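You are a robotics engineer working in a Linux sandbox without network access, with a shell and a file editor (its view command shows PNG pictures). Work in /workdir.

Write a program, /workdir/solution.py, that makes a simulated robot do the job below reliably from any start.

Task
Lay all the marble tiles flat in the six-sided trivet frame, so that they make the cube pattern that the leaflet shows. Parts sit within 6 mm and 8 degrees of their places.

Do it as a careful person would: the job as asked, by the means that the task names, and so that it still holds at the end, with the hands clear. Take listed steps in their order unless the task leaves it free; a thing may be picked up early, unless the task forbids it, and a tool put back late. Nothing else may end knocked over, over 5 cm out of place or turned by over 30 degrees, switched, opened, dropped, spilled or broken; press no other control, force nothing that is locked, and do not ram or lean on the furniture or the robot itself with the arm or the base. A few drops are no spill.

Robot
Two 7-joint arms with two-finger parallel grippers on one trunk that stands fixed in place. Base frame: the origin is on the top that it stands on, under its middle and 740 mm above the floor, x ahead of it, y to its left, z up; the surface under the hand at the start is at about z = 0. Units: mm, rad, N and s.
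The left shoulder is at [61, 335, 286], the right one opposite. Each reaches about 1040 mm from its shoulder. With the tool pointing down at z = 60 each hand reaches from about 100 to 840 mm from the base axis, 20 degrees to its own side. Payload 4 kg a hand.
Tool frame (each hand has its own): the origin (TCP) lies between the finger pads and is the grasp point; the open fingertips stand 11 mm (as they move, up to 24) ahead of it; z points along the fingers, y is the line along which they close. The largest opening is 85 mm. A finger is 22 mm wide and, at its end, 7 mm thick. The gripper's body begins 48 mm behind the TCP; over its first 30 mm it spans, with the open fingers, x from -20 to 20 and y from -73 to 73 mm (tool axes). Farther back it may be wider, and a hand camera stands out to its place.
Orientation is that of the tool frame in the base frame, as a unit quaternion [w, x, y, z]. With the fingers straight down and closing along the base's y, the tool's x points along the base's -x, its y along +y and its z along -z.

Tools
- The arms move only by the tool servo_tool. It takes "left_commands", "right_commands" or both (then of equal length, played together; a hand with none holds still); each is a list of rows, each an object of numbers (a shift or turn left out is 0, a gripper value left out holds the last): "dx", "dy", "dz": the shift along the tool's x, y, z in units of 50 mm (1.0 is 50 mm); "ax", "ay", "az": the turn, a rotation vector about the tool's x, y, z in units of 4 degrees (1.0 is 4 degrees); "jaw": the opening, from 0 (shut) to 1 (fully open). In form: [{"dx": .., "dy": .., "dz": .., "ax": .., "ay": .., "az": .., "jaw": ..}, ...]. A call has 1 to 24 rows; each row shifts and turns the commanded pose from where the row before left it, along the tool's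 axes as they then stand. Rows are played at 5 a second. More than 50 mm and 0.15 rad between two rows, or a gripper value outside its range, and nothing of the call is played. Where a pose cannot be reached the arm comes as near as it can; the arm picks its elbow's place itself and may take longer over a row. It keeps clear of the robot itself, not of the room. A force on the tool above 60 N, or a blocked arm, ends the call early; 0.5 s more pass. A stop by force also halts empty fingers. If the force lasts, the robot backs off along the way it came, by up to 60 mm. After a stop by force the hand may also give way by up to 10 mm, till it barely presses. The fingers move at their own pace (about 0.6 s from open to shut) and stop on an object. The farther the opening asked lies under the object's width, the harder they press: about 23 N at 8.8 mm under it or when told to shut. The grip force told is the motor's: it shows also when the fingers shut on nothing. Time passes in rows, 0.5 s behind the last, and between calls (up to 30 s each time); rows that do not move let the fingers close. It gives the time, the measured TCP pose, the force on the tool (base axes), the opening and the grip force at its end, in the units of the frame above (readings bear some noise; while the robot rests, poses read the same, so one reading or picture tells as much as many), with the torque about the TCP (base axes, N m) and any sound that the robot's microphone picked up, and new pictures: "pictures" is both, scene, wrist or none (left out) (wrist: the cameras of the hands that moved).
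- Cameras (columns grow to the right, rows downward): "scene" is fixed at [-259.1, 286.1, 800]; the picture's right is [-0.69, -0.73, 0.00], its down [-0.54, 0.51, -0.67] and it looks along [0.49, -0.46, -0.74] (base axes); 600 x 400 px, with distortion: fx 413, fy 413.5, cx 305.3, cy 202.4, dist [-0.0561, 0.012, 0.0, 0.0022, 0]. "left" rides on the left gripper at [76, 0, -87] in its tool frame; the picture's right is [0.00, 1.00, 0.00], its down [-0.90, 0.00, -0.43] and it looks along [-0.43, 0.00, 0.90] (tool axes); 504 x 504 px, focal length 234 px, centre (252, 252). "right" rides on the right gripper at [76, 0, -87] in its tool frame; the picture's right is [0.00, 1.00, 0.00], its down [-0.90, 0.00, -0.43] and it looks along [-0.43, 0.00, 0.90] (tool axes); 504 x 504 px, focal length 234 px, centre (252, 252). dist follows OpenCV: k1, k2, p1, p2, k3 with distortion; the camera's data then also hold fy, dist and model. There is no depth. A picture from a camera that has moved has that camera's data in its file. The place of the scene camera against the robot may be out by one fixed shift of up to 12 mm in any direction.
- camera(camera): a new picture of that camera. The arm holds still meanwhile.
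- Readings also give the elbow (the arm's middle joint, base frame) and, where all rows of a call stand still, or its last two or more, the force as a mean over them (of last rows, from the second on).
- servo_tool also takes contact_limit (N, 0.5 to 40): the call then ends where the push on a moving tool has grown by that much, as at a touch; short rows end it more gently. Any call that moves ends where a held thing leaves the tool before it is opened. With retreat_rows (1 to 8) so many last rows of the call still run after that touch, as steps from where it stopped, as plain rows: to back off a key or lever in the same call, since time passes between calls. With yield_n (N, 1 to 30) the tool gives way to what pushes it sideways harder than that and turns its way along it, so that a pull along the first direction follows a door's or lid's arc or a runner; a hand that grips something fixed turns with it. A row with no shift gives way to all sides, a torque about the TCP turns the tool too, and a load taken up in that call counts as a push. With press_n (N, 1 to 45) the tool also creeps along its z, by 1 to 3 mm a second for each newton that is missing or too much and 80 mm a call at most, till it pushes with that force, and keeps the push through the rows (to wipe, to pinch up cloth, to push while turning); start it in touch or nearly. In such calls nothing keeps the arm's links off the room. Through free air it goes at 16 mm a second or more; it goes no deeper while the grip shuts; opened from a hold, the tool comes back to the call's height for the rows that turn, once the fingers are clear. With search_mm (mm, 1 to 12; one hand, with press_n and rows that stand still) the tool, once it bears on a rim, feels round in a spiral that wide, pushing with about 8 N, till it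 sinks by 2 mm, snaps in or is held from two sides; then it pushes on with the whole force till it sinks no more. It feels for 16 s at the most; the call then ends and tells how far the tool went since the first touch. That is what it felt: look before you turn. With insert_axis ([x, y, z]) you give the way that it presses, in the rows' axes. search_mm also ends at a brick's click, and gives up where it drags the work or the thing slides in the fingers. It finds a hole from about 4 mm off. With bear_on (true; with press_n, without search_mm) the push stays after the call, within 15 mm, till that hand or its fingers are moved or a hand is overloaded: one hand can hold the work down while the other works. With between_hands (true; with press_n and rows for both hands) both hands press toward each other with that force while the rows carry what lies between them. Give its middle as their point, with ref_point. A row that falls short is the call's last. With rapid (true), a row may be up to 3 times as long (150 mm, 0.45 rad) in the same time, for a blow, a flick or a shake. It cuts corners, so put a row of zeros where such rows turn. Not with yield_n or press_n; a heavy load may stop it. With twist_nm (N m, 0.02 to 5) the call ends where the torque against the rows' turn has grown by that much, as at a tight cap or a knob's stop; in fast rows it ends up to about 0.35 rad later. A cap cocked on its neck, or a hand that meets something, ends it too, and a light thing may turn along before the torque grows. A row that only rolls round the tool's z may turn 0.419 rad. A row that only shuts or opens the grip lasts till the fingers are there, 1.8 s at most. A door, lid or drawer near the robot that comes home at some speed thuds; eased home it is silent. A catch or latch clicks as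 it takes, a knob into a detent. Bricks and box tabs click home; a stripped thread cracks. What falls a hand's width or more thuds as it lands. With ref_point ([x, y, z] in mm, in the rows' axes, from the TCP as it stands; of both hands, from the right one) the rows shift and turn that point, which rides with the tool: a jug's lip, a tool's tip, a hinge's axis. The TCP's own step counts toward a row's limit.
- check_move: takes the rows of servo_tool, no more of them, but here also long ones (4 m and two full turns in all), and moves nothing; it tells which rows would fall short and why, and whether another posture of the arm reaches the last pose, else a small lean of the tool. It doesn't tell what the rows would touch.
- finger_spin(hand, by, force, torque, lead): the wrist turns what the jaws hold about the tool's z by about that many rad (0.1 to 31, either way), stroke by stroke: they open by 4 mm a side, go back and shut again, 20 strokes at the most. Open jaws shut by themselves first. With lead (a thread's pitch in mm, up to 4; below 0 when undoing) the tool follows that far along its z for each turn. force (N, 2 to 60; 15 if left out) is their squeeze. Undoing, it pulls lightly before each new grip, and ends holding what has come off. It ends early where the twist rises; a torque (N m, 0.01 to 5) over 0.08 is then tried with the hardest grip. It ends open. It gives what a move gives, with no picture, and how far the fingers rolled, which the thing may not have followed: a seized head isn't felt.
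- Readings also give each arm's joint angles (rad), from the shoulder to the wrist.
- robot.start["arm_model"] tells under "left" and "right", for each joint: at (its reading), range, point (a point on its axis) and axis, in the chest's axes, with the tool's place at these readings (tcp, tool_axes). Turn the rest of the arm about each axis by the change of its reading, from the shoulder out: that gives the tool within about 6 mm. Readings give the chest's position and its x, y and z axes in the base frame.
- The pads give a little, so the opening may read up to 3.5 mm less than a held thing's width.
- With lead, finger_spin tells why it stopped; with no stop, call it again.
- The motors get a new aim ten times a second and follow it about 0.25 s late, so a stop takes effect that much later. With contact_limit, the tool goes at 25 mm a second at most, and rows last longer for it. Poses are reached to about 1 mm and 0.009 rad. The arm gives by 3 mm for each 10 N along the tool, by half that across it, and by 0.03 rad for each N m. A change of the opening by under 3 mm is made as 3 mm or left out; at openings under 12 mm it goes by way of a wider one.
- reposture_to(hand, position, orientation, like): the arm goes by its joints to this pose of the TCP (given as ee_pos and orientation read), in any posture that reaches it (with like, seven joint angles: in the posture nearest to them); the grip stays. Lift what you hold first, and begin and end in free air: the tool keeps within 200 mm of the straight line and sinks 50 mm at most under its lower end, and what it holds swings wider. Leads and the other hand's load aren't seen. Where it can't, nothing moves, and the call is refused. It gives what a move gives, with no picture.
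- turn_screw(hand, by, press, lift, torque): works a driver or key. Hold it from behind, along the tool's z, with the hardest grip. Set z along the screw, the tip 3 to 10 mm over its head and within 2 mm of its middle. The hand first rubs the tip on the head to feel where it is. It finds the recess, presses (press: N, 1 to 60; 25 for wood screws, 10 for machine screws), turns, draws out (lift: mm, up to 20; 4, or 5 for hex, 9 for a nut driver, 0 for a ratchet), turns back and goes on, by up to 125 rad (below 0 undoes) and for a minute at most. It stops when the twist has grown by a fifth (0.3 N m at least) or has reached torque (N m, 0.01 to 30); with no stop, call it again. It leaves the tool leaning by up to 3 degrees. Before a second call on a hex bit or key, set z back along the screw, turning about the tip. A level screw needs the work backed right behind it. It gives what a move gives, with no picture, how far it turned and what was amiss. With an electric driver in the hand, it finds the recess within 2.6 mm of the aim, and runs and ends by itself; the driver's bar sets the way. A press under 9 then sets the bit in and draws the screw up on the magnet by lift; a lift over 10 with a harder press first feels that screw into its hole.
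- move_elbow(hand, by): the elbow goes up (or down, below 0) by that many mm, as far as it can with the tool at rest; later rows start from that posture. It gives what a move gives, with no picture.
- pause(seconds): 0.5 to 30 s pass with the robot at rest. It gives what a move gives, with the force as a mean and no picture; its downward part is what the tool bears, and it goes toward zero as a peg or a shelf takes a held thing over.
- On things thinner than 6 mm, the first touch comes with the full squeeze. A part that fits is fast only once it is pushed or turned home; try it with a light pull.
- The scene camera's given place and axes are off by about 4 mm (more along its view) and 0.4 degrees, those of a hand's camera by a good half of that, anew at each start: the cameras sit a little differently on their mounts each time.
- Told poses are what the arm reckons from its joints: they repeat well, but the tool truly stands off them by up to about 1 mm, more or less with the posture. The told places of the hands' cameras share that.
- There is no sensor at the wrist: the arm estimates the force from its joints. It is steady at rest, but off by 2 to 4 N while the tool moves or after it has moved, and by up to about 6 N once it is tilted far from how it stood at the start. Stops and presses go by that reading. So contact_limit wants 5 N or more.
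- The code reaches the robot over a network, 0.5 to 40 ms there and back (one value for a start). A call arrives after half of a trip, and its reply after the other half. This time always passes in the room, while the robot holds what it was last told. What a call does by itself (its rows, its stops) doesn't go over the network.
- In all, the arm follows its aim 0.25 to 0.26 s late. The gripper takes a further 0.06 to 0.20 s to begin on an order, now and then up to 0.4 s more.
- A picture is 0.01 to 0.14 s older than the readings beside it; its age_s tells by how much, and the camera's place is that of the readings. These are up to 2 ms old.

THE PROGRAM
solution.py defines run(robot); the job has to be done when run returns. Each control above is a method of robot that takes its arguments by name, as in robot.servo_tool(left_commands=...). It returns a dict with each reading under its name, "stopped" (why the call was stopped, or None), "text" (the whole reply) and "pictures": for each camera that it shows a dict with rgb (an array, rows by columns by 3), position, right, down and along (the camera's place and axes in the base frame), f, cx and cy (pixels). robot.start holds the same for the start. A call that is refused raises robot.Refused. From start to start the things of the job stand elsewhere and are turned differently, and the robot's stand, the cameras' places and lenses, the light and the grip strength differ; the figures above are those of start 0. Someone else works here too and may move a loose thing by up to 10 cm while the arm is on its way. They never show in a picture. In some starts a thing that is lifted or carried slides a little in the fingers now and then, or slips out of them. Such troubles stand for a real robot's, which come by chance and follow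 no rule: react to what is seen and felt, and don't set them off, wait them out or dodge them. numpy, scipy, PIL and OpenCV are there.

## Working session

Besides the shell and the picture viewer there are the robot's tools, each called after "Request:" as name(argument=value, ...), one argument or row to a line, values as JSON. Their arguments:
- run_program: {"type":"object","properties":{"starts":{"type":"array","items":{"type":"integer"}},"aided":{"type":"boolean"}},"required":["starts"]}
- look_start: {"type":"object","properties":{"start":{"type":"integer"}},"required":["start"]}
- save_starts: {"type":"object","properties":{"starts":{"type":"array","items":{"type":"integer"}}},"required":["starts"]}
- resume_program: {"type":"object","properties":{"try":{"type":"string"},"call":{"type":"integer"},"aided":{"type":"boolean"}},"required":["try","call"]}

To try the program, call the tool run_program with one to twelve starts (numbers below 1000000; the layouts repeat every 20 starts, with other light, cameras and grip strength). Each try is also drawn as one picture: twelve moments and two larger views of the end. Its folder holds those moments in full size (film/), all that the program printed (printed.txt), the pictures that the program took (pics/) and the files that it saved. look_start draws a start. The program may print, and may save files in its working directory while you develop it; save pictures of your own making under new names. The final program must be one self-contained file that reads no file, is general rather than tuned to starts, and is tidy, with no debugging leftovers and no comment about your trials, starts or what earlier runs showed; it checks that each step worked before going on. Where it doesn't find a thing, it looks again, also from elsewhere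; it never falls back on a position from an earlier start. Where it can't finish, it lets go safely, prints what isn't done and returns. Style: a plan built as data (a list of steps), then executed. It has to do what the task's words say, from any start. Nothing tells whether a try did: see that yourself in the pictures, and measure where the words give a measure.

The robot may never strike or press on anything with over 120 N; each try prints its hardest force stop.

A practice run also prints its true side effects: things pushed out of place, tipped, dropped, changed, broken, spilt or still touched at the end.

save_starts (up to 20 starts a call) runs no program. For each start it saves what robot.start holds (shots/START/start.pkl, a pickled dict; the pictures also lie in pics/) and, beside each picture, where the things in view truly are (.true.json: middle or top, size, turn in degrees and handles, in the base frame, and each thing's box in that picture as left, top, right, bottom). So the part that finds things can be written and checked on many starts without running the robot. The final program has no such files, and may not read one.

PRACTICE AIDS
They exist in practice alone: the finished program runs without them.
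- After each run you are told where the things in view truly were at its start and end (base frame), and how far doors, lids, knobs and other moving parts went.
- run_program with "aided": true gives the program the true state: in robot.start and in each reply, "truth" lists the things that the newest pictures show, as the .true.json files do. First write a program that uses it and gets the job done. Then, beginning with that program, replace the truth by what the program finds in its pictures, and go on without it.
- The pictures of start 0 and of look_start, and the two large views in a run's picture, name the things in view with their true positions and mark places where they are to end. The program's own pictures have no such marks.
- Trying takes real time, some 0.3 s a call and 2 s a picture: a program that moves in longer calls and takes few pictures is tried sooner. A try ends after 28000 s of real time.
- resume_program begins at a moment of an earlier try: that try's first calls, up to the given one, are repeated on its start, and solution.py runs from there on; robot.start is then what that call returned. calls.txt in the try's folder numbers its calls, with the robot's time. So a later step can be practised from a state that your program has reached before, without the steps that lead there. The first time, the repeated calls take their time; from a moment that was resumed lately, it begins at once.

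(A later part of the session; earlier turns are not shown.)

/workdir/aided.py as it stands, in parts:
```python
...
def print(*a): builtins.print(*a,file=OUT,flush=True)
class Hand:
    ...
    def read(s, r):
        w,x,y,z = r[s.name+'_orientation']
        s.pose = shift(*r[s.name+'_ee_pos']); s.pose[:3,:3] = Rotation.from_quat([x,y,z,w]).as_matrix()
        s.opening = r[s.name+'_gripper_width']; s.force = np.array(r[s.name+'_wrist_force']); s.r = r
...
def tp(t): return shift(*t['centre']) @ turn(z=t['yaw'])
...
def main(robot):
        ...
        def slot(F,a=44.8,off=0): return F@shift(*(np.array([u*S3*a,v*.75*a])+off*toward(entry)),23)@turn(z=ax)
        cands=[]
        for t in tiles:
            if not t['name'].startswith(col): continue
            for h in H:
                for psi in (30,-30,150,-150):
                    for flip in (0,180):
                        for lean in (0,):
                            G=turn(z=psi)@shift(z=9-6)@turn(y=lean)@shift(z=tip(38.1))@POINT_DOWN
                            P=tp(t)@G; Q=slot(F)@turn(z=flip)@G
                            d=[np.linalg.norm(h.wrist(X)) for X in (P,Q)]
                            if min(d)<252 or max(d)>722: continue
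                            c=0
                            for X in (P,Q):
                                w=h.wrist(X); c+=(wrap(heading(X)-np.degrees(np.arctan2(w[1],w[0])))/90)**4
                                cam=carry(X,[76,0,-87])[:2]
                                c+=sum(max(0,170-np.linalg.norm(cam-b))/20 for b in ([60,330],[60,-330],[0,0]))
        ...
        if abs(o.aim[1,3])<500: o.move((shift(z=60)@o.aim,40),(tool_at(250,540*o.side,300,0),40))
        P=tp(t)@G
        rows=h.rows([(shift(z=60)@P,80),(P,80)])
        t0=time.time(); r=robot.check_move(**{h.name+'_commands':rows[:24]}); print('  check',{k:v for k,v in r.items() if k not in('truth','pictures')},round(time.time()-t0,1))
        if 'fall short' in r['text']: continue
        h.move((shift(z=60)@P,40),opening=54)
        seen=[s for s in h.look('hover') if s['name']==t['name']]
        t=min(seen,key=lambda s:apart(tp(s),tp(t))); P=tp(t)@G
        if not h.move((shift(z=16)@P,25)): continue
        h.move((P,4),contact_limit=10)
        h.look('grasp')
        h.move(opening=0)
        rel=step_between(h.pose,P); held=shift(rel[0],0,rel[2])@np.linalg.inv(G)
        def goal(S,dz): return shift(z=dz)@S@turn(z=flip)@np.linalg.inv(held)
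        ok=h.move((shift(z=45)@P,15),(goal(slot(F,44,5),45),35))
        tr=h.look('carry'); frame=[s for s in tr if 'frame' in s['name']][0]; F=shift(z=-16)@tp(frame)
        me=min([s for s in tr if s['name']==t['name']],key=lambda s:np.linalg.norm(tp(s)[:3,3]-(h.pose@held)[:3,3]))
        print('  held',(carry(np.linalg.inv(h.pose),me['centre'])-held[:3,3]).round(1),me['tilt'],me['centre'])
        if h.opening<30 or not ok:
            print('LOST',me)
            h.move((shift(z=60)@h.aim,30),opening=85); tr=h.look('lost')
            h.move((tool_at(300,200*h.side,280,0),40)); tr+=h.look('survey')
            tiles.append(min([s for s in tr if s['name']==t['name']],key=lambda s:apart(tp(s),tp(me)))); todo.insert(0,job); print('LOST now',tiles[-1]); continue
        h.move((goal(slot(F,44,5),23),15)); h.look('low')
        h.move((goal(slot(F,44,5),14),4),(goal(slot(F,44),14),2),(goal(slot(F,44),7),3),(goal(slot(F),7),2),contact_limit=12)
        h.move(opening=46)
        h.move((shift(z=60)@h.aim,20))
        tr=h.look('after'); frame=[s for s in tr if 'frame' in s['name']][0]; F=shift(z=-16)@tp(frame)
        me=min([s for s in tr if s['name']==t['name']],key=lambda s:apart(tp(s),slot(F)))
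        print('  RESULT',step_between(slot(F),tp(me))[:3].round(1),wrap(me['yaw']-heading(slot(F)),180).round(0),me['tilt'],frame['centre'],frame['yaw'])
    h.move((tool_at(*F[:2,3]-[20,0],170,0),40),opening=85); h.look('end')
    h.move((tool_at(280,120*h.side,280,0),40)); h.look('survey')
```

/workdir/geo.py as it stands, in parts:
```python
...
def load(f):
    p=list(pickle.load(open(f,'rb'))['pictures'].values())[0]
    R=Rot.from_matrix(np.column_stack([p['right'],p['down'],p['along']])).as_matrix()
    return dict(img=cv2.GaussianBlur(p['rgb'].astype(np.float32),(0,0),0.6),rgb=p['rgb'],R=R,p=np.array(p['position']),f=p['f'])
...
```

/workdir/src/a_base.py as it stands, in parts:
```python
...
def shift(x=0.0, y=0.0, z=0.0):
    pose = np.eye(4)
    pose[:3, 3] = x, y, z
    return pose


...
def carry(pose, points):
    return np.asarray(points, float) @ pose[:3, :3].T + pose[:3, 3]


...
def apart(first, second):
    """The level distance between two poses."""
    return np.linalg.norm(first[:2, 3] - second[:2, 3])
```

```bash
cd /workdir; for r in runs/006*; do echo $r; grep -E "LOST|stopp|candidate|thud|short|repost|left the|slid" $r/log.txt | cut -c1-300 | head -12; grep -E "held" $r/log.txt | sed 's/ *held//; s/ \[[0-9.]*,.*//' | tr -s ' ' | tr -d '\n'; echo;  done
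```

```text
runs/006_start11
repost None 9.6 [-0.038, -0.157, -0.03, 1.96, -0.002, 1.339, 0.012] [299.9 330.2 319.7]
repost None 18.7 [-0.021, -0.154, -0.01, 1.957, -0.002, 1.342, 0.009] [ 300.  -330.4  319.6]
  check {'stopped': None, 'text': 'every row is in reach', 'every row is in reach': ''} 0.8
  check {'stopped': None, 'text': 'every row is in reach', 'every row is in reach': ''} 0.2
  check {'stopped': None, 'text': 'every row is in reach', 'every row is in reach': ''} 0.2
  check {'stopped': None, 'text': 'every row is in reach', 'every row is in reach': ''} 0.2
  check {'stopped': None, 'text': 'every row is in reach', 'every row is in reach': ''} 0.2
  check {'stopped': None, 'text': 'every row is in reach', 'every row is in reach': ''} 0.2
LOST {'name': 'white marble tile', 'centre': [359.0, 0.0, 23.0], 'size': [70.0, 44.0, 18.0], 'yaw': -91.0, 'tilt': 0, 'foot_top_z': [14.0, 32.0]}
LOST now {'name': 'white marble tile', 'centre': [359.0, 0.0, 23.0], 'size': [70.0, 44.0, 18.0], 'yaw': -91.0, 'tilt': 0, 'foot_top_z': [14.0, 32.0]}
  check {'stopped': None, 'text': 'every row is in reach', 'every row is in reach': ''} 0.2
  l 140.1 [353. -80. 101.] -61 e [-68.2 -45.3  23.1   0.    0.   -0.2] F [1.6 0.3 0.3] w 0.0 J [ 1.1  0.6  0.3  1.8 -0.3  0.7  0.5] 1.7s stopped in row 3 (left hand): the held thing left the tool; the commanded pose is now the measured one
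 [ 0.1 -0.2 -0.5] 0 [-0.4 -0.5 -0.4] 0 [-0.3 0.1 0.2] 0 [0.9 0.6 0.2] 13 [ 0.1 0.3 -0.3] 1 [-65.7 -43.9 43.9] 0 l 140.1 [353. -80. 101.] -61 e [-68.2 -45.3 23.1 0. 0. -0.2] F [1.6 0.3 0.3] w 0.0 J [ 1.1 0.6 0.3 1.8 -0.3 0.7 0.5] 1.7s stopped in row 3 (left hand): the thing left the tool; the commanded pose is now the measured one [ 3.7 0.8 21.9] 0 l 150.8 [353. -80. 101.] -61 e [-68.1 -44.1 15.7 -0. -0.3 -0.1] F [ 2.3 1.8 -0.4] w 0.0 J [ 1.1 0.6 0.4 1.8 -0.3 0.8 0.5] 1.6s stopped in row 3 (left hand): the thing left the tool; the commanded pose is now the measured one [ 3.8 -0.5 29.3] 0 l 161.1 [353. -80. 101.] -61 e [-68.7 -44.6 23. -0. 0.2 0. ] F [ 1.7 1.5 -0.3] w 0.0 J [ 1.1 0.6 0.3 1.8 -0.3 0.7 0.5] 1.2s stopped in row 3 (left hand): the thing left the tool; the commanded pose is now the measured one [ 4. -0. 22.] 0 l 171.0 [353. -80. 101.] -61 e [-67.9 -45.8 22.8 0.2 0.1 0. ] F [3.5 0.5 0.7] w 0.0 J [ 1.1 0.6 0.3 1.8 -0.3 0.7 0.5] 1.6s stopped in row 3 (left hand): the thing left the tool; the commanded pose is now the measured one [ 3.2 1.5 22.2] 0 l 180.9 [353. -79. 101.] -61 e [-66.8 -45. 22.2 0. -0. 0.1] F [ 1.4 0.3 -1.7] w 0.0 J [ 1.1 0.6 0.3 1.8 -0.3 0.7 0.5] 1.3s stopped in row 3 (left hand): the thing left the tool; the commanded pose is now the measured one [ 2.3 0.5 22.8] 0 l 192.9 [354. -80. 101.] -61 e [-69.5 -46.7 23.3 0. 0. -0.1] F [0.7 1.7 0.7] w 0.0 J [ 1. 0.6 0.3 1.8 -0.3 0.7 0.5] 1.8s stopped in row 3 (left hand): the thing left the tool; the commanded pose is now the measured one [ 5. 2.2 21.7] 0 l 202.9 [353. -80. 101.] -61 e [-67.9 -47.4 22.6 0.2 0.1 -0.2] F [2.5 0.3 0.7] w 0.0 J [ 1. 0.6 0.3 1.8 -0.3 0.7 0.5] 1.6s stopped in row 3 (left hand): the thing left the tool; the commanded pose is now the measured one [ 3.3 3.1 22.4] 0 l 212.7 [353. -79.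 101.] -61 e [-67.7 -45.5 23. 0.3 0.1 0. ] F [3. 0. 0.3] w 0.0 J [ 1. 0.6 0.3 1.8 -0.3 0.7 0.5] 1.5s stopped in row 3 (left hand): the thing left the tool; the commanded pose is now the measured one [ 3.2 1.3 22. ] 0 l 223.3 [353. -80. 101.] -61 e [-68.3 -45.2 23.1 0.1 -0.1 -0.1] F [ 0.3 0.9 -0.4] w 0.0 J [ 1. 0.6 0.3 1.8 -0.3 0.7 0.5] 1.6s stopped in row 3 (left hand): the thing left the tool; the commanded pose is now the measured one [ 3.8 0.8 21.9] 0 l 233.5 [353. -80. 101.] -61 e [-68.5 -44.7 20.1 -0.2 -0.3 0. ] F [ 1.7 0.8 -1.2] w 0.0 J [ 1. 0.6 0.3 1.8 -0.3 0.7 0.5] 1.9s stopped in row 3 (left hand): the thing left the tool; the commanded pose is now the measured one [ 4.8 -0.9 24.9] 0
runs/006_start14
repost None 8.7 [0.047, -0.162, 0.044, 1.962, 0.005, 1.335, -0.007] [300.4 329.9 320.1]
repost None 16.9 [0.042, -0.157, 0.042, 1.958, 0.003, 1.34, 0.002] [ 300.2 -329.4  319.9]
  check {'stopped': None, 'text': 'every row is in reach', 'every row is in reach': ''} 0.8
  check {'stopped': None, 'text': 'every row is in reach', 'every row is in reach': ''} 0.2
  l 54.8 [269.  93. 101.] -11 e [-6.110e+01  2.064e+02  2.780e+01  4.000e-01 -2.000e-01  1.118e+02] F [ 1.  -1.4 -1.3] w 0.0 J [ 0.9  0.7 -0.7  1.8  0.6  0.8  0.3] 1.5s stopped in row 3 (left hand): the held thing left the tool; the commanded pose is now the measured one
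LOST {'name': 'green marble tile', 'centre': [164.0, -136.0, 17.0], 'size': [70.0, 44.0, 18.0], 'yaw': -95.0, 'tilt': 0, 'foot_top_z': [8.0, 26.0]}
LOST now {'name': 'green marble tile', 'centre': [164.0, -136.0, 17.0], 'size': [70.0, 44.0, 18.0], 'yaw': -95.0, 'tilt': 0, 'foot_top_z': [8.0, 26.0]}
  check {'stopped': None, 'text': 'every row is in reach', 'every row is in reach': ''} 0.2
  check {'stopped': None, 'text': 'every row is in reach', 'every row is in reach': ''} 0.2
  check {'stopped': None, 'text': 'every row is in reach', 'every row is in reach': ''} 0.2
  check {'stopped': None, 'text': 'every row is in reach', 'every row is in reach': ''} 0.2
  check {'stopped': None, 'text': 'every row is in reach', 'every row is in reach': ''} 0.9
 [ 0.3 -0.4 0. ] 0 l 54.8 [269. 93. 101.] -11 e [-6.110e+01 2.064e+02 2.780e+01 4.000e-01 -2.000e-01 1.118e+02] F [ 1. -1.4 -1.3] w 0.0 J [ 0.9 0.7 -0.7 1.8 0.6 0.8 0.3] 1.5s stopped in row 3 (left hand): the thing left the tool; the commanded pose is now the measured one [ 36.2 -15.8 23. ] 0 [ 0.1 0.4 -0.4] 0 [-0.5 0. 0.4] 0 [-0.7 -0.5 -0. ] 0 [0.4 0. 0.5] 0 [-0.4 0.4 -0.1] 0 [ 0.6 -0.2 0.4] 0
runs/006_start18
repost None 8.6 [0.023, -0.157, 0.023, 1.958, 0.005, 1.342, -0.003] [300.  330.1 320.1]
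repost None 16.9 [0.005, -0.157, 0.01, 1.958, 0.0, 1.344, 0.003] [ 299.6 -329.8  320.5]
  check {'stopped': None, 'text': 'every row is in reach', 'every row is in reach': ''} 1.0
  check {'stopped': None, 'text': 'every row is in reach', 'every row is in reach': ''} 0.2
  check {'stopped': None, 'text': 'every row is in reach', 'every row is in reach': ''} 0.9
  check {'stopped': None, 'text': 'every row is in reach', 'every row is in reach': ''} 0.2
  check {'stopped': None, 'text': 'every row is in reach', 'every row is in reach': ''} 0.2
  check {'stopped': None, 'text': 'every row is in reach', 'every row is in reach': ''} 0.2
  check {'stopped': None, 'text': 'every row is in reach', 'every row is in reach': ''} 0.9
  check {'stopped': None, 'text': 'every row is in reach', 'every row is in reach': ''} 0.2
no candidate green
  check {'stopped': None, 'text': 'every row is in reach', 'every row is in reach': ''} 0.2
 [ 1. 0.4 -0.7] 0 [-0.3 0.2 0.1] 0 [-0. -0.3 0.4] 0 [-0. 0.2 -0.6] 0 [ 0.1 0.2 -0.5] 1 [ 0.1 0.1 -0.3] 0 [ 1.6 -0.5 0.5] 0 [ 0.2 0.6 -0.3] 0 [-0.1 -0.7 -0.4] 0 [-0.7 -0.2 -0.4] 0
runs/006_start3
repost None 9.2 [-0.026, -0.155, -0.016, 1.957, -0.002, 1.34, 0.014] [300.4 330.4 320. ]
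repost None 18.2 [-0.026, -0.155, -0.014, 1.958, -0.003, 1.34, 0.017] [ 300.4 -330.2  319.7]
  check {'stopped': None, 'text': 'every row is in reach', 'every row is in reach': ''} 0.9
  check {'stopped': None, 'text': 'every row is in reach', 'every row is in reach': ''} 0.2
  l 58.0 [170.  11.  93.] -7 e [ 7.210e+01 -2.136e+02  2.700e+00  1.000e-01  1.000e-01  2.500e+01] F [-0.6  0.6  0.2] w 0.0 J [ 0.5  0.3 -0.   2.5  0.   0.4  0. ] 3.9s stopped in row 10 (left hand): the held thing left the tool; the commanded pose is now the measured one
LOST {'name': 'green marble tile', 'centre': [290.0, 262.0, 17.0], 'size': [70.0, 44.0, 18.0], 'yaw': -7.0, 'tilt': 0, 'foot_top_z': [8.0, 26.0]}
LOST now {'name': 'green marble tile', 'centre': [290.0, 262.0, 17.0], 'size': [70.0, 44.0, 18.0], 'yaw': -7.0, 'tilt': 0, 'foot_top_z': [8.0, 26.0]}
  check {'stopped': None, 'text': 'every row is in reach', 'every row is in reach': ''} 1.0
  check {'stopped': None, 'text': 'every row is in reach', 'every row is in reach': ''} 0.2
  check {'stopped': None, 'text': 'every row is in reach', 'every row is in reach': ''} 0.2
  check {'stopped': None, 'text': 'every row is in reach', 'every row is in reach': ''} 0.3
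  check {'stopped': None, 'text': 'every row is in reach', 'every row is in reach': ''} 0.8
 [0.2 0. 0. ] 0 l 58.0 [170. 11. 93.] -7 e [ 7.210e+01 -2.136e+02 2.700e+00 1.000e-01 1.000e-01 2.500e+01] F [-0.6 0.6 0.2] w 0.0 J [ 0.5 0.3 -0. 2.5 0. 0.4 0. ] 3.9s stopped in row 10 (left hand): the thing left the tool; the commanded pose is now the measured one [ -6.9 -52. 48.4] 0 [ 0.7 0.4 -0.8] 0 [ 0.4 0.4 -0.3] 0 [ 0.1 -0.4 -0.1] 0 [ 0. 0. -0.5] 0 [-1.2 0.6 0.4] 0 l 173.6 [237. 3. 94.] -7 e [-0.1 -0.3 -0. 0.1 -0. 0.1] F [-0.8 0. -0.8] w 0.0 J [ 1.5 0.5 0.7 2.1 -0.5 0.7 -0.4] 4.8s stopped in row 12 (left hand): the thing left the tool; the commanded pose is now the measured one [ -0.3 -10.5 45. ] 0 l 183.6 [237. 1. 101.] -67 e [-13.7 -3.3 22.3 0. -0. 4.3] F [ 0.9 0.6 -1.1] w 0.0 J [ 1.4 0.5 0.5 2.1 -0.4 0.6 0.6] 1.4s stopped in row 3 (left hand): the thing left the tool; the commanded pose is now the measured one [ 5.1 0.6 22.7] 0 l 194.6 [237. 1. 101.] -67 e [-11.8 1.2 22.4 -0.2 -0. 4. ] F [ 0.8 0. -1.7] w 0.0 J [ 1.4 0.5 0.5 2.1 -0.4 0.6 0.6] 1.9s stopped in row 3 (left hand): the thing left the tool; the commanded pose is now the measured one [ 3.5 -2.7 22.6] 0 l 205.2 [237. 2. 101.] -67 e [-10.7 -0.8 19.4 0. -0. 3.9] F [ 0. 0. -1.3] w 0.0 J [ 1.4 0.5 0.5 2.1 -0.4 0.6 0.6] 1.5s stopped in row 3 (left hand): the thing left the tool; the commanded pose is now the measured one [ 2.8 1.7 25.6] 0 l 215.6 [237. 1. 101.] -67 e [-11.3 3.7 22.5 -0.2 0.1 4. ] F [-1.2 0.7 -1.9] w 0.0 J [ 1.4 0.5 0.5 2.1 -0.4 0.6 0.6] 1.3s stopped in row 3 (left hand): the thing left the tool; the commanded pose is now the measured one [ 4.2 -0.4 22.5] 0 l 226.4 [237. 2. 101.] -67 e [-9.4 5.5 22.5 -0.2 0.1 3. ] F [ 0.1 0.3 -1.3] w 0.0 J [ 1.4 0.5 0.5 2.1 -0.4 0.6 0.6] 1.4s stopped in row 3 (left hand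): the thing left the tool; the commanded pose is now the measured one [ 3.8 -0.5 22.5] 0 l 237.1 [236. 2. 101.] -67 e [-7.7 7.8 22.7 0. -0. 2.9] F [ 0. 0.3 -2. ] w 0.0 J [ 1.5 0.5 0.5 2.1 -0.4 0.6 0.6] 1.6s stopped in row 3 (left hand): the thing left the tool; the commanded pose is now the measured one [ 2.7 -1.3 22.3] 0 l 247.9 [237. 2. 101.] -67 e [-7.7 6.9 19.8 0.1 0.1 2.2] F [-0.5 0.1 -0.4] w 0.0 J [ 1.5 0.5 0.5 2.1 -0.4 0.6 0.5] 2.5s stopped in row 3 (left hand): the thing left the tool; the commanded pose is now the measured one [ 3.6 0.1 25.2] 0 l 258.9 [237. 1. 101.] -67 e [-7.5 8.7 22.6 -0.1 -0.2 2.1] F [ 0.5 -0.6 -2. ] w 0.0 J [ 1.4 0.5 0.5 2.1 -0.4 0.6 0.5] 2.3s stopped in row 3 (left hand): the thing left the tool; the commanded pose is now the measured one [ 3.2 -0.9 22.4] 0
runs/006_start5
repost None 9.0 [0.003, -0.159, 0.01, 1.96, -0.002, 1.339, 0.003] [300.5 329.9 320. ]
repost None 17.3 [0.03, -0.162, 0.03, 1.963, 0.003, 1.339, 0.003] [ 299.6 -329.7  319.9]
  check {'stopped': None, 'text': 'every row is in reach', 'every row is in reach': ''} 0.8
  check {'stopped': None, 'text': 'every row is in reach', 'every row is in reach': ''} 0.2
  check {'stopped': None, 'text': 'every row is in reach', 'every row is in reach': ''} 0.2
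  check {'stopped': None, 'text': 'every row is in reach', 'every row is in reach': ''} 0.2
  check {'stopped': None, 'text': 'every row is in reach', 'every row is in reach': ''} 0.2
  check {'stopped': None, 'text': 'every row is in reach', 'every row is in reach': ''} 0.9
  check {'stopped': None, 'text': 'every row is in reach', 'every row is in reach': ''} 0.2
  check {'stopped': None, 'text': "right hand would fall short: row 3, 4, 5 (row 3: the arm would meet the robot's body; short by 10.0 mm and 0.017 rad; another posture of the arm reaches the last pose)", 'right hand would fall short': "row 3, 4, 5 (row 3: the arm would meet the robot's body; short 
  check {'stopped': None, 'text': 'every row is in reach', 'every row is in reach': ''} 0.8
  check {'stopped': None, 'text': 'every row is in reach', 'every row is in reach': ''} 0.2
 [-0.2 -0.2 0.2] 0 [-0.2 0.7 0.7] 0 [ 0.3 0.7 -0.4] 1 [-0.6 0.7 -0.3] 0 [ 0.6 0.8 -0.2] 0 [ 1.1 -0.3 -0.2] 0 [0.4 1.5 0.5] 0 [0.1 0.2 0. ] 0 [ 0.2 -0.2 0.1] 0
runs/006_start8
repost None 8.5 [-0.026, -0.159, -0.012, 1.958, -0.007, 1.339, 0.014] [300.  329.9 320.2]
repost None 17.1 [-0.003, -0.157, -0.002, 1.96, 0.003, 1.339, 0.0] [ 299.7 -329.8  319.5]
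  check {'stopped': None, 'text': 'every row is in reach', 'every row is in reach': ''} 0.9
  check {'stopped': None, 'text': 'every row is in reach', 'every row is in reach': ''} 0.2
  check {'stopped': None, 'text': 'every row is in reach', 'every row is in reach': ''} 0.2
  check {'stopped': None, 'text': 'every row is in reach', 'every row is in reach': ''} 0.2
  check {'stopped': None, 'text': 'every row is in reach', 'every row is in reach': ''} 0.2
  check {'stopped': None, 'text': 'every row is in reach', 'every row is in reach': ''} 0.9
  check {'stopped': None, 'text': 'every row is in reach', 'every row is in reach': ''} 0.2
  r 163.9 [284.  29.  94.] 6 e [ 4.980e+01  2.687e+02  5.300e+00 -3.000e-01  2.000e-01 -6.040e+01] F [ 0.4  0.2 -0.1] w 0.0 J [-0.1  0.4 -0.5  2.2  0.4  0.5  0.4] 1.8s stopped in row 5 (right hand): the held thing left the tool; the commanded pose is now the measured one
LOST {'name': 'black marble tile', 'centre': [364.0, -241.0, 17.0], 'size': [70.0, 44.0, 18.0], 'yaw': 38.0, 'tilt': 0, 'foot_top_z': [8.0, 26.0]}
LOST now {'name': 'black marble tile', 'centre': [364.0, -241.0, 17.0], 'size': [70.0, 44.0, 18.0], 'yaw': 38.0, 'tilt': 0, 'foot_top_z': [8.0, 26.0]}
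 [ 0.2 -0.1 -0.3] 1 [ 0.9 -0. -0.2] 0 [0. 0.1 0. ] 0 [-0.1 0.6 -0.1] 0 [0.6 0.4 0.1] 0 [0.2 0.9 0.2] 0 r 163.9 [284. 29. 94.] 6 e [ 4.980e+01 2.687e+02 5.300e+00 -3.000e-01 2.000e-01 -6.040e+01] F [ 0.4 0.2 -0.1] w 0.0 J [-0.1 0.4 -0.5 2.2 0.4 0.5 0.4] 1.8s stopped in row 5 (right hand): the thing left the tool; the commanded pose is now the measured one [-6.9 5.5 45.7] 0 [-0.3 -0.2 0.5] 0 [0.4 0.4 0.2] 1 [ 0. 0.3 -0.4] 0 [0.6 0.2 0. ] 0 [-4.3 0.2 -0.5] 0
```

```bash
cd /workdir; python3 - <<'E'
s=open('aided.py').read()
s=s.replace("shift(z=9-6)","shift(z=9-11)")
s=s.replace("(goal(slot(F,44),7),3),(goal(slot(F),7),2)","(goal(slot(F,44.6),12),2)").replace("shift(z=16)@P","shift(z=20)@P")
s=s.replace("            tiles.append(min(","            if apart(tp(me),F)<85: continue\n            tiles.append(min(")
s=s.replace("print('  held',","print('  INHAND',")
open('aided2.py','w').write(s)
E
cat src/a_base.py aided2.py > solution.py
```

```text
(no output)
```

Request:
run_program(
  starts=[14,3,8,11],
  aided=true,
)

```text
start 14: the program ran to its end; ended at 172 s after 140 calls; force stops 0; side effects: none; picture: runs/007_start14/film.png
truly, at the start (base frame, mm): trivet frame middle [236.0, 82.0, 16.0], turned -101.0 degrees; white marble tile middle [245.0, 370.0, 17.0], turned -86.0 degrees; white marble tile middle [245.0, 260.0, 17.0], turned -86.0 degrees; white marble tile middle [320.0, 260.0, 17.0], turned -90.0 degrees; green marble tile middle [170.0, 370.0, 17.0], turned -93.0 degrees; green marble tile middle [170.0, -100.0, 17.0], turned -93.0 degrees; green marble tile middle [141.0, -259.0, 17.0], turned -12.0 degrees; green marble tile middle [320.0, 370.0, 17.0], turned -91.0 degrees; black marble tile middle [320.0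, -232.0, 17.0], turned -69.0 degrees; black marble tile middle [147.0, 279.0, 17.0], turned 79.0 degrees; black marble tile middle [245.0, -100.0, 17.0], turned -83.0 degrees; black marble tile middle [320.0, -100.0, 17.0], turned -86.0 degrees; trivet leaflet middle [499.0, 106.0, 133.0], turned -90.0 degrees; second tile board middle [245.0, -155.0, 4.0], turned -90.0 degrees
truly, at the end (base frame, mm): trivet frame middle [236.0, 82.0, 16.0], turned -101.0 degrees; white marble tile middle [245.0, 370.0, 17.0], turned -86.0 degrees; white marble tile middle [229.0, 45.0, 23.0], turned -100.0 degrees; white marble tile middle [244.0, 120.0, 23.0], turned -101.0 degrees; green marble tile middle [170.0, 370.0, 17.0], turned -93.0 degrees; green marble tile middle [272.0, 94.0, 23.0], turned 18.0 degrees; green marble tile middle [141.0, -259.0, 17.0], turned -12.0 degrees; green marble tile middle [258.0, 18.0, 23.0], turned -161.0 degrees; black marble tile middle [208.0, 107.0, 23.0], turned -41.0 degrees; black marble tile middle [147.0, 279.0, 17.0], turned 79.0 degrees; black marble tile middle [280.0, 132.0, 23.0], turned -41.0 degrees; black marble tile middle [232.0, -144.0, 17.0], turned -90.0 degrees; second tile board middle [245.0, -155.0, 4.0], turned -90.0 degrees; trivet leaflet middle [499.0, 106.0, 133.0], turned -90.0 degrees; first tile board middle [245.0, 315.0, 4.0], turned -90.0 degrees

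start 3: the program ran to its end; ended at 235 s after 238 calls; force stops 0; side effects: none; picture: runs/007_start3/film.png
truly, at the start (base frame, mm): trivet frame middle [201.0, 24.0, 16.0], turned 83.0 degrees; white marble tile middle [245.0, 320.0, 17.0], turned -85.0 degrees; white marble tile middle [245.0, 210.0, 17.0], turned -86.0 degrees; white marble tile middle [320.0, 210.0, 17.0], turned -90.0 degrees; green marble tile middle [170.0, 320.0, 17.0], turned -93.0 degrees; green marble tile middle [137.0, -144.0, 17.0], turned -102.0 degrees; green marble tile middle [338.0, 359.0, 17.0], turned -20.0 degrees; black marble tile middle [266.0, -282.0, 17.0], turned 77.0 degrees; black marble tile middle [129.0, 211.0, 17.0], turned -162.0 degrees; black marble tile middle [245.0, -150.0, 17.0], turned -83.0 degrees; black marble tile middle [164.0, -232.0, 17.0], turned 172.0 degrees; trivet leaflet middle [503.0, 26.0, 133.0], turned -88.0 degrees; second tile board middle [245.0, -205.0, 4.0], turned -90.0 degrees; first tile board middle [245.0, 265.0, 4.0], turned -90.0 degrees
truly, at the end (base frame, mm): trivet frame middle [201.0, 24.0, 16.0], turned 83.0 degrees; white marble tile middle [245.0, 320.0, 17.0], turned -85.0 degrees; white marble tile middle [197.0, -14.0, 23.0], turned -96.0 degrees; white marble tile middle [267.0, 121.0, 9.0], turned -60.0 degrees; green marble tile middle [170.0, 320.0, 17.0], turned -93.0 degrees; green marble tile middle [137.0, -144.0, 17.0], turned -102.0 degrees; green marble tile middle [175.0, 85.0, 23.0], turned 22.0 degrees; green marble tile middle [166.0, 9.0, 23.0], turned 23.0 degrees; black marble tile middle [266.0, -282.0, 17.0], turned 77.0 degrees; black marble tile middle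 [129.0, 211.0, 17.0], turned -162.0 degrees; black marble tile middle [161.0, -29.0, 23.0], turned -37.0 degrees; black marble tile middle [171.0, 47.0, 23.0], turned 143.0 degrees; trivet leaflet middle [503.0, 26.0, 133.0], turned -88.0 degrees; first tile board middle [245.0, 265.0, 4.0], turned -90.0 degrees; second tile board middle [245.0, -205.0, 4.0], turned -90.0 degrees

start 8: the program ran to its end; ended at 289 s after 219 calls; force stops 0; side effects: none; picture: runs/007_start8/film.png
truly, at the start (base frame, mm): trivet frame middle [245.0, 42.0, 16.0], turned 96.0 degrees; white marble tile middle [295.0, 320.0, 17.0], turned -86.0 degrees; white marble tile middle [295.0, 210.0, 17.0], turned -86.0 degrees; white marble tile middle [370.0, 210.0, 17.0], turned -90.0 degrees; green marble tile middle [220.0, 320.0, 17.0], turned -93.0 degrees; green marble tile middle [199.0, -146.0, 17.0], turned -86.0 degrees; green marble tile middle [204.0, -239.0, 17.0], turned 16.0 degrees; green marble tile middle [391.0, 314.0, 17.0], turned 49.0 degrees; black marble tile middle [287.0, -246.0, 17.0], turned -83.0 degrees; black marble tile middle [220.0, 210.0, 17.0], turned -89.0 degrees; black marble tile middle [344.0, -116.0, 17.0], turned 69.0 degrees; black marble tile middle [364.0, -240.0, 17.0], turned 38.0 degrees; first tile board middle [295.0, 265.0, 4.0], turned -90.0 degrees; trivet leaflet middle [603.0, 119.0, 133.0], turned -84.0 degrees; second tile board middle [280.0, -192.0, 4.0], turned -83.0 degrees
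truly, at the end (base frame, mm): trivet frame middle [245.0, 42.0, 16.0], turned 96.0 degrees; white marble tile middle [312.0, 50.0, 23.0], turned -84.0 degrees; white marble tile middle [249.0, 4.0, 23.0], turned -84.0 degrees; white marble tile middle [241.0, 81.0, 23.0], turned -84.0 degrees; green marble tile middle [275.0, 64.0, 23.0], turned -144.0 degrees; green marble tile middle [214.0, 19.0, 23.0], turned -144.0 degrees; green marble tile middle [285.0, -12.0, 23.0], turned 36.0 degrees; green marble tile middle [206.0, 96.0, 23.0], turned 36.0 degrees; black marble tile middle [273.0, 102.0, 23.0], turned -24.0 degrees; black marble tile middle [210.0, 57.0, 23.0], turned -24.0 degrees; black marble tile middle [218.0, -19.0, 23.0], turned 156.0 degrees; black marble tile middle [280.0, 27.0, 23.0], turned -24.0 degrees; second tile board middle [280.0, -192.0, 4.0], turned -83.0 degrees; first tile board middle [295.0, 265.0, 4.0], turned -90.0 degrees; trivet leaflet middle [603.0, 119.0, 133.0], turned -84.0 degrees

start 11: the program ran to its end; ended at 229 s after 197 calls; force stops 0; side effects: none; picture: runs/007_start11/film.png
truly, at the start (base frame, mm): trivet frame middle [358.0, -40.0, 16.0], turned -91.0 degrees; white marble tile middle [345.0, 270.0, 17.0], turned -85.0 degrees; white marble tile middle [345.0, 160.0, 17.0], turned -86.0 degrees; white marble tile middle [420.0, 160.0, 17.0], turned -90.0 degrees; green marble tile middle [270.0, 270.0, 17.0], turned -93.0 degrees; green marble tile middle [245.0, -211.0, 17.0], turned 17.0 degrees; green marble tile middle [288.0, -367.0, 17.0], turned -83.0 degrees; green marble tile middle [445.0, 333.0, 16.0], turned -114.0 degrees; black marble tile middle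 [423.0, -325.0, 17.0], turned -111.0 degrees; black marble tile middle [266.0, 141.0, 17.0], turned -18.0 degrees; black marble tile middle [345.0, -200.0, 17.0], turned -83.0 degrees; black marble tile middle [420.0, -200.0, 17.0], turned -86.0 degrees; trivet leaflet middle [641.0, 46.0, 133.0], turned -83.0 degrees; first tile board middle [345.0, 215.0, 4.0], turned -90.0 degrees; second tile board middle [345.0, -255.0, 4.0], turned -90.0 degrees
truly, at the end (base frame, mm): trivet frame middle [358.0, -40.0, 16.0], turned -91.0 degrees; white marble tile middle [291.0, -39.0, 23.0], turned -91.0 degrees; white marble tile middle [359.0, -1.0, 23.0], turned -91.0 degrees; white marble tile middle [357.0, -78.0, 23.0], turned -91.0 degrees; green marble tile middle [325.0, 18.0, 23.0], turned -151.0 degrees; green marble tile middle [392.0, -21.0, 23.0], turned 29.0 degrees; green marble tile middle [288.0, -367.0, 17.0], turned -83.0 degrees; green marble tile middle [390.0, -98.0, 23.0], turned -152.0 degrees; black marble tile middle [323.0, -97.0, 23.0], turned -31.0 degrees; black marble tile middle [392.0, 18.0, 23.0], turned -31.0 degrees; black marble tile middle [352.0, -257.0, 17.0], turned -83.0 degrees; black marble tile middle [325.0, -20.0, 23.0], turned -31.0 degrees; second tile board middle [345.0, -255.0, 4.0], turned -90.0 degrees; trivet leaflet middle [641.0, 46.0, 133.0], turned -83.0 degrees; first tile board middle [345.0, 215.0, 4.0], turned -90.0 degrees
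```

```bash
cd /workdir; for r in runs/007*; do echo $r; grep -E "^LOST \{" $r/log.txt | cut -c1-130 | head -4; grep -E "INHAND" $r/log.txt | sed 's/ *INHAND//; s/ \[[0-9.]*,.*//' | tr -s ' ' | tr -d '\n'; echo;  done
```

```text
runs/007_start11
LOST {'name': 'black marble tile', 'centre': [392.0, 17.0, 23.0], 'size': [70.0, 44.0, 18.0], 'yaw': -31.0, 'tilt': 0, 'foot_top_z
LOST {'name': 'black marble tile', 'centre': [421.0, -322.0, 17.0], 'size': [70.0, 44.0, 18.0], 'yaw': -115.0, 'tilt': 0, 'foot_to
LOST {'name': 'white marble tile', 'centre': [333.0, 202.0, 17.0], 'size': [70.0, 44.0, 18.0], 'yaw': -87.0, 'tilt': 0, 'foot_top_
 [ 0.3 -0.1 -0.1] 0 [ 0. 0.2 -0.4] 0 [ 2. -81.6 45.5] 0 [ 0.9 -0.1 0.3] 13 [ 0.2 -0.6 0.1] 0 [ 0.1 -0.1 0. ] 0 [ 0.9 -0.3 -0.5] 0 [-0.1 -0.2 -0.2] 0 [-16.3 31.1 45.8] 0 [ 0.6 -0.4 -0.2] 0 [-40.1 -38.5 47.5] 0 [0.1 0.7 0. ] 0
runs/007_start14
LOST {'name': 'black marble tile', 'centre': [279.0, 132.0, 23.0], 'size': [70.0, 44.0, 18.0], 'yaw': -41.0, 'tilt': 0, 'foot_top_
LOST {'name': 'black marble tile', 'centre': [301.0, -175.0, 17.0], 'size': [70.0, 44.0, 18.0], 'yaw': -59.0, 'tilt': 0, 'foot_top
 [ 0.4 0.1 -0.1] 1 [-0.1 0.8 -0.2] 0 [ 2. -80.3 45.2] 0 [-0.1 0.7 -0.1] 0 [ 0.5 -0.3 -0.3] 0 [-0.4 0.2 -0.4] 1 [-42.8 16.4 46.7] 0 [ 0.8 -0.4 -0. ] 0
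runs/007_start3
LOST {'name': 'white marble tile', 'centre': [266.0, 126.0, 13.0], 'size': [70.0, 44.0, 18.0], 'yaw': -71.0, 'tilt': 8, 'foot_top_
LOST {'name': 'white marble tile', 'centre': [267.0, 121.0, 9.0], 'size': [70.0, 44.0, 18.0], 'yaw': -60.0, 'tilt': 0, 'foot_top_z
LOST {'name': 'white marble tile', 'centre': [267.0, 121.0, 9.0], 'size': [70.0, 44.0, 18.0], 'yaw': -60.0, 'tilt': 0, 'foot_top_z
LOST {'name': 'white marble tile', 'centre': [267.0, 121.0, 9.0], 'size': [70.0, 44.0, 18.0], 'yaw': -60.0, 'tilt': 0, 'foot_top_z
 [-0.4 0. -0.3] 1 [-0.7 -0.4 -0.3] 0 [ 0.8 0.6 -0.3] 1 [ 0.7 -0.8 0.5] 0 [ 0.2 0.1 -0.5] 1 [ -3. -20.7 52.4] 8 [ 0.8 -21.9 44.5] 0 [ 0.4 -21.7 38.9] 0 [ 0.6 -19.9 37.9] 0 [ -0.1 -18.1 38.1] 0 [ 0.1 -23.5 39.9] 0 [ -0.9 -19.7 38.8] 0 [ 0.5 -20.8 38.9] 0 [ 0.5 -20.9 39.5] 0 [ -0.3 -22.4 40.4] 0 [ 1.4 -18.5 37.9] 0
runs/007_start8
LOST {'name': 'green marble tile', 'centre': [200.0, -133.0, 17.0], 'size': [70.0, 44.0, 18.0], 'yaw': -91.0, 'tilt': 0, 'foot_top
LOST {'name': 'black marble tile', 'centre': [222.0, 210.0, 17.0], 'size': [70.0, 44.0, 18.0], 'yaw': -92.0, 'tilt': 0, 'foot_top_
 [-0.1 0.6 0.6] 0 [36.7 15.1 47.4] 0 [ 0.6 -0.4 -0.4] 0 [24.1 -4.8 46.1] 0 [ 0.1 0.1 -0.6] 0 [-0.2 0.6 0.1] 0 [-0.2 -0.3 0.4] 0 [0.4 0.5 0. ] 0 [-0.7 -0.2 -0.3] 0 [0.3 0.8 0.2] 0 [-0.3 -0.2 0.5] 0 [0.2 0.2 0.2] 0 [ 0.6 -0.1 -0.7] 0
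```

```bash
cd /workdir; python3 - <<'E'
import pickle,numpy as np,cv2
from PIL import Image
exec(open('src/a_base.py').read())
ims=[]
for i,c in [(1,'right'),(13,'left'),(12,'right')]:
    d=pickle.load(open(f'shots/{i}/start.pkl','rb')); p=d['pictures'][c]
    w,x,y,z=d[c+'_orientation']; T=shift(*d[c+'_ee_pos']); T[:3,:3]=Rotation.from_quat([x,y,z,w]).as_matrix()
    C=shift(*p['position']); C[:3,:3]=np.column_stack([p['right'],p['down'],p['along']])
    print((np.linalg.inv(T)@C)[:3].round(3).tolist())
    im=cv2.resize((255*(p['rgb']/255.)**.6).astype(np.uint8),None,fx=4,fy=4,interpolation=cv2.INTER_CUBIC)
    for X in itertools.product((-11,11),(-49.5,-42.5,42.5,49.5),(11,-26.5)):
        q=carry(np.linalg.inv(C)@T,X); u=(q[:2]/q[2]*p['f']+252)*4
        cv2.circle(im,(int(u[0]),int(u[1])),2,(255,0,0),-1)
    ims.append(im[280*4:400*4,100*4:404*4])
Image.fromarray(np.vstack(ims[:2])).save('pics/m1.png')
E
```

```text
[[-0.001, -0.903, -0.43, 76.6], [1.0, -0.001, -0.001, 0.1], [0.0, -0.43, 0.903, -87.1]]
[[-0.0, -0.904, -0.428, 75.723], [1.0, 0.0, -0.002, 0.077], [0.002, -0.428, 0.904, -88.352]]
[[0.0, -0.903, -0.429, 75.426], [1.0, 0.0, -0.0, -1.174], [0.0, -0.429, 0.903, -87.249]]
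```

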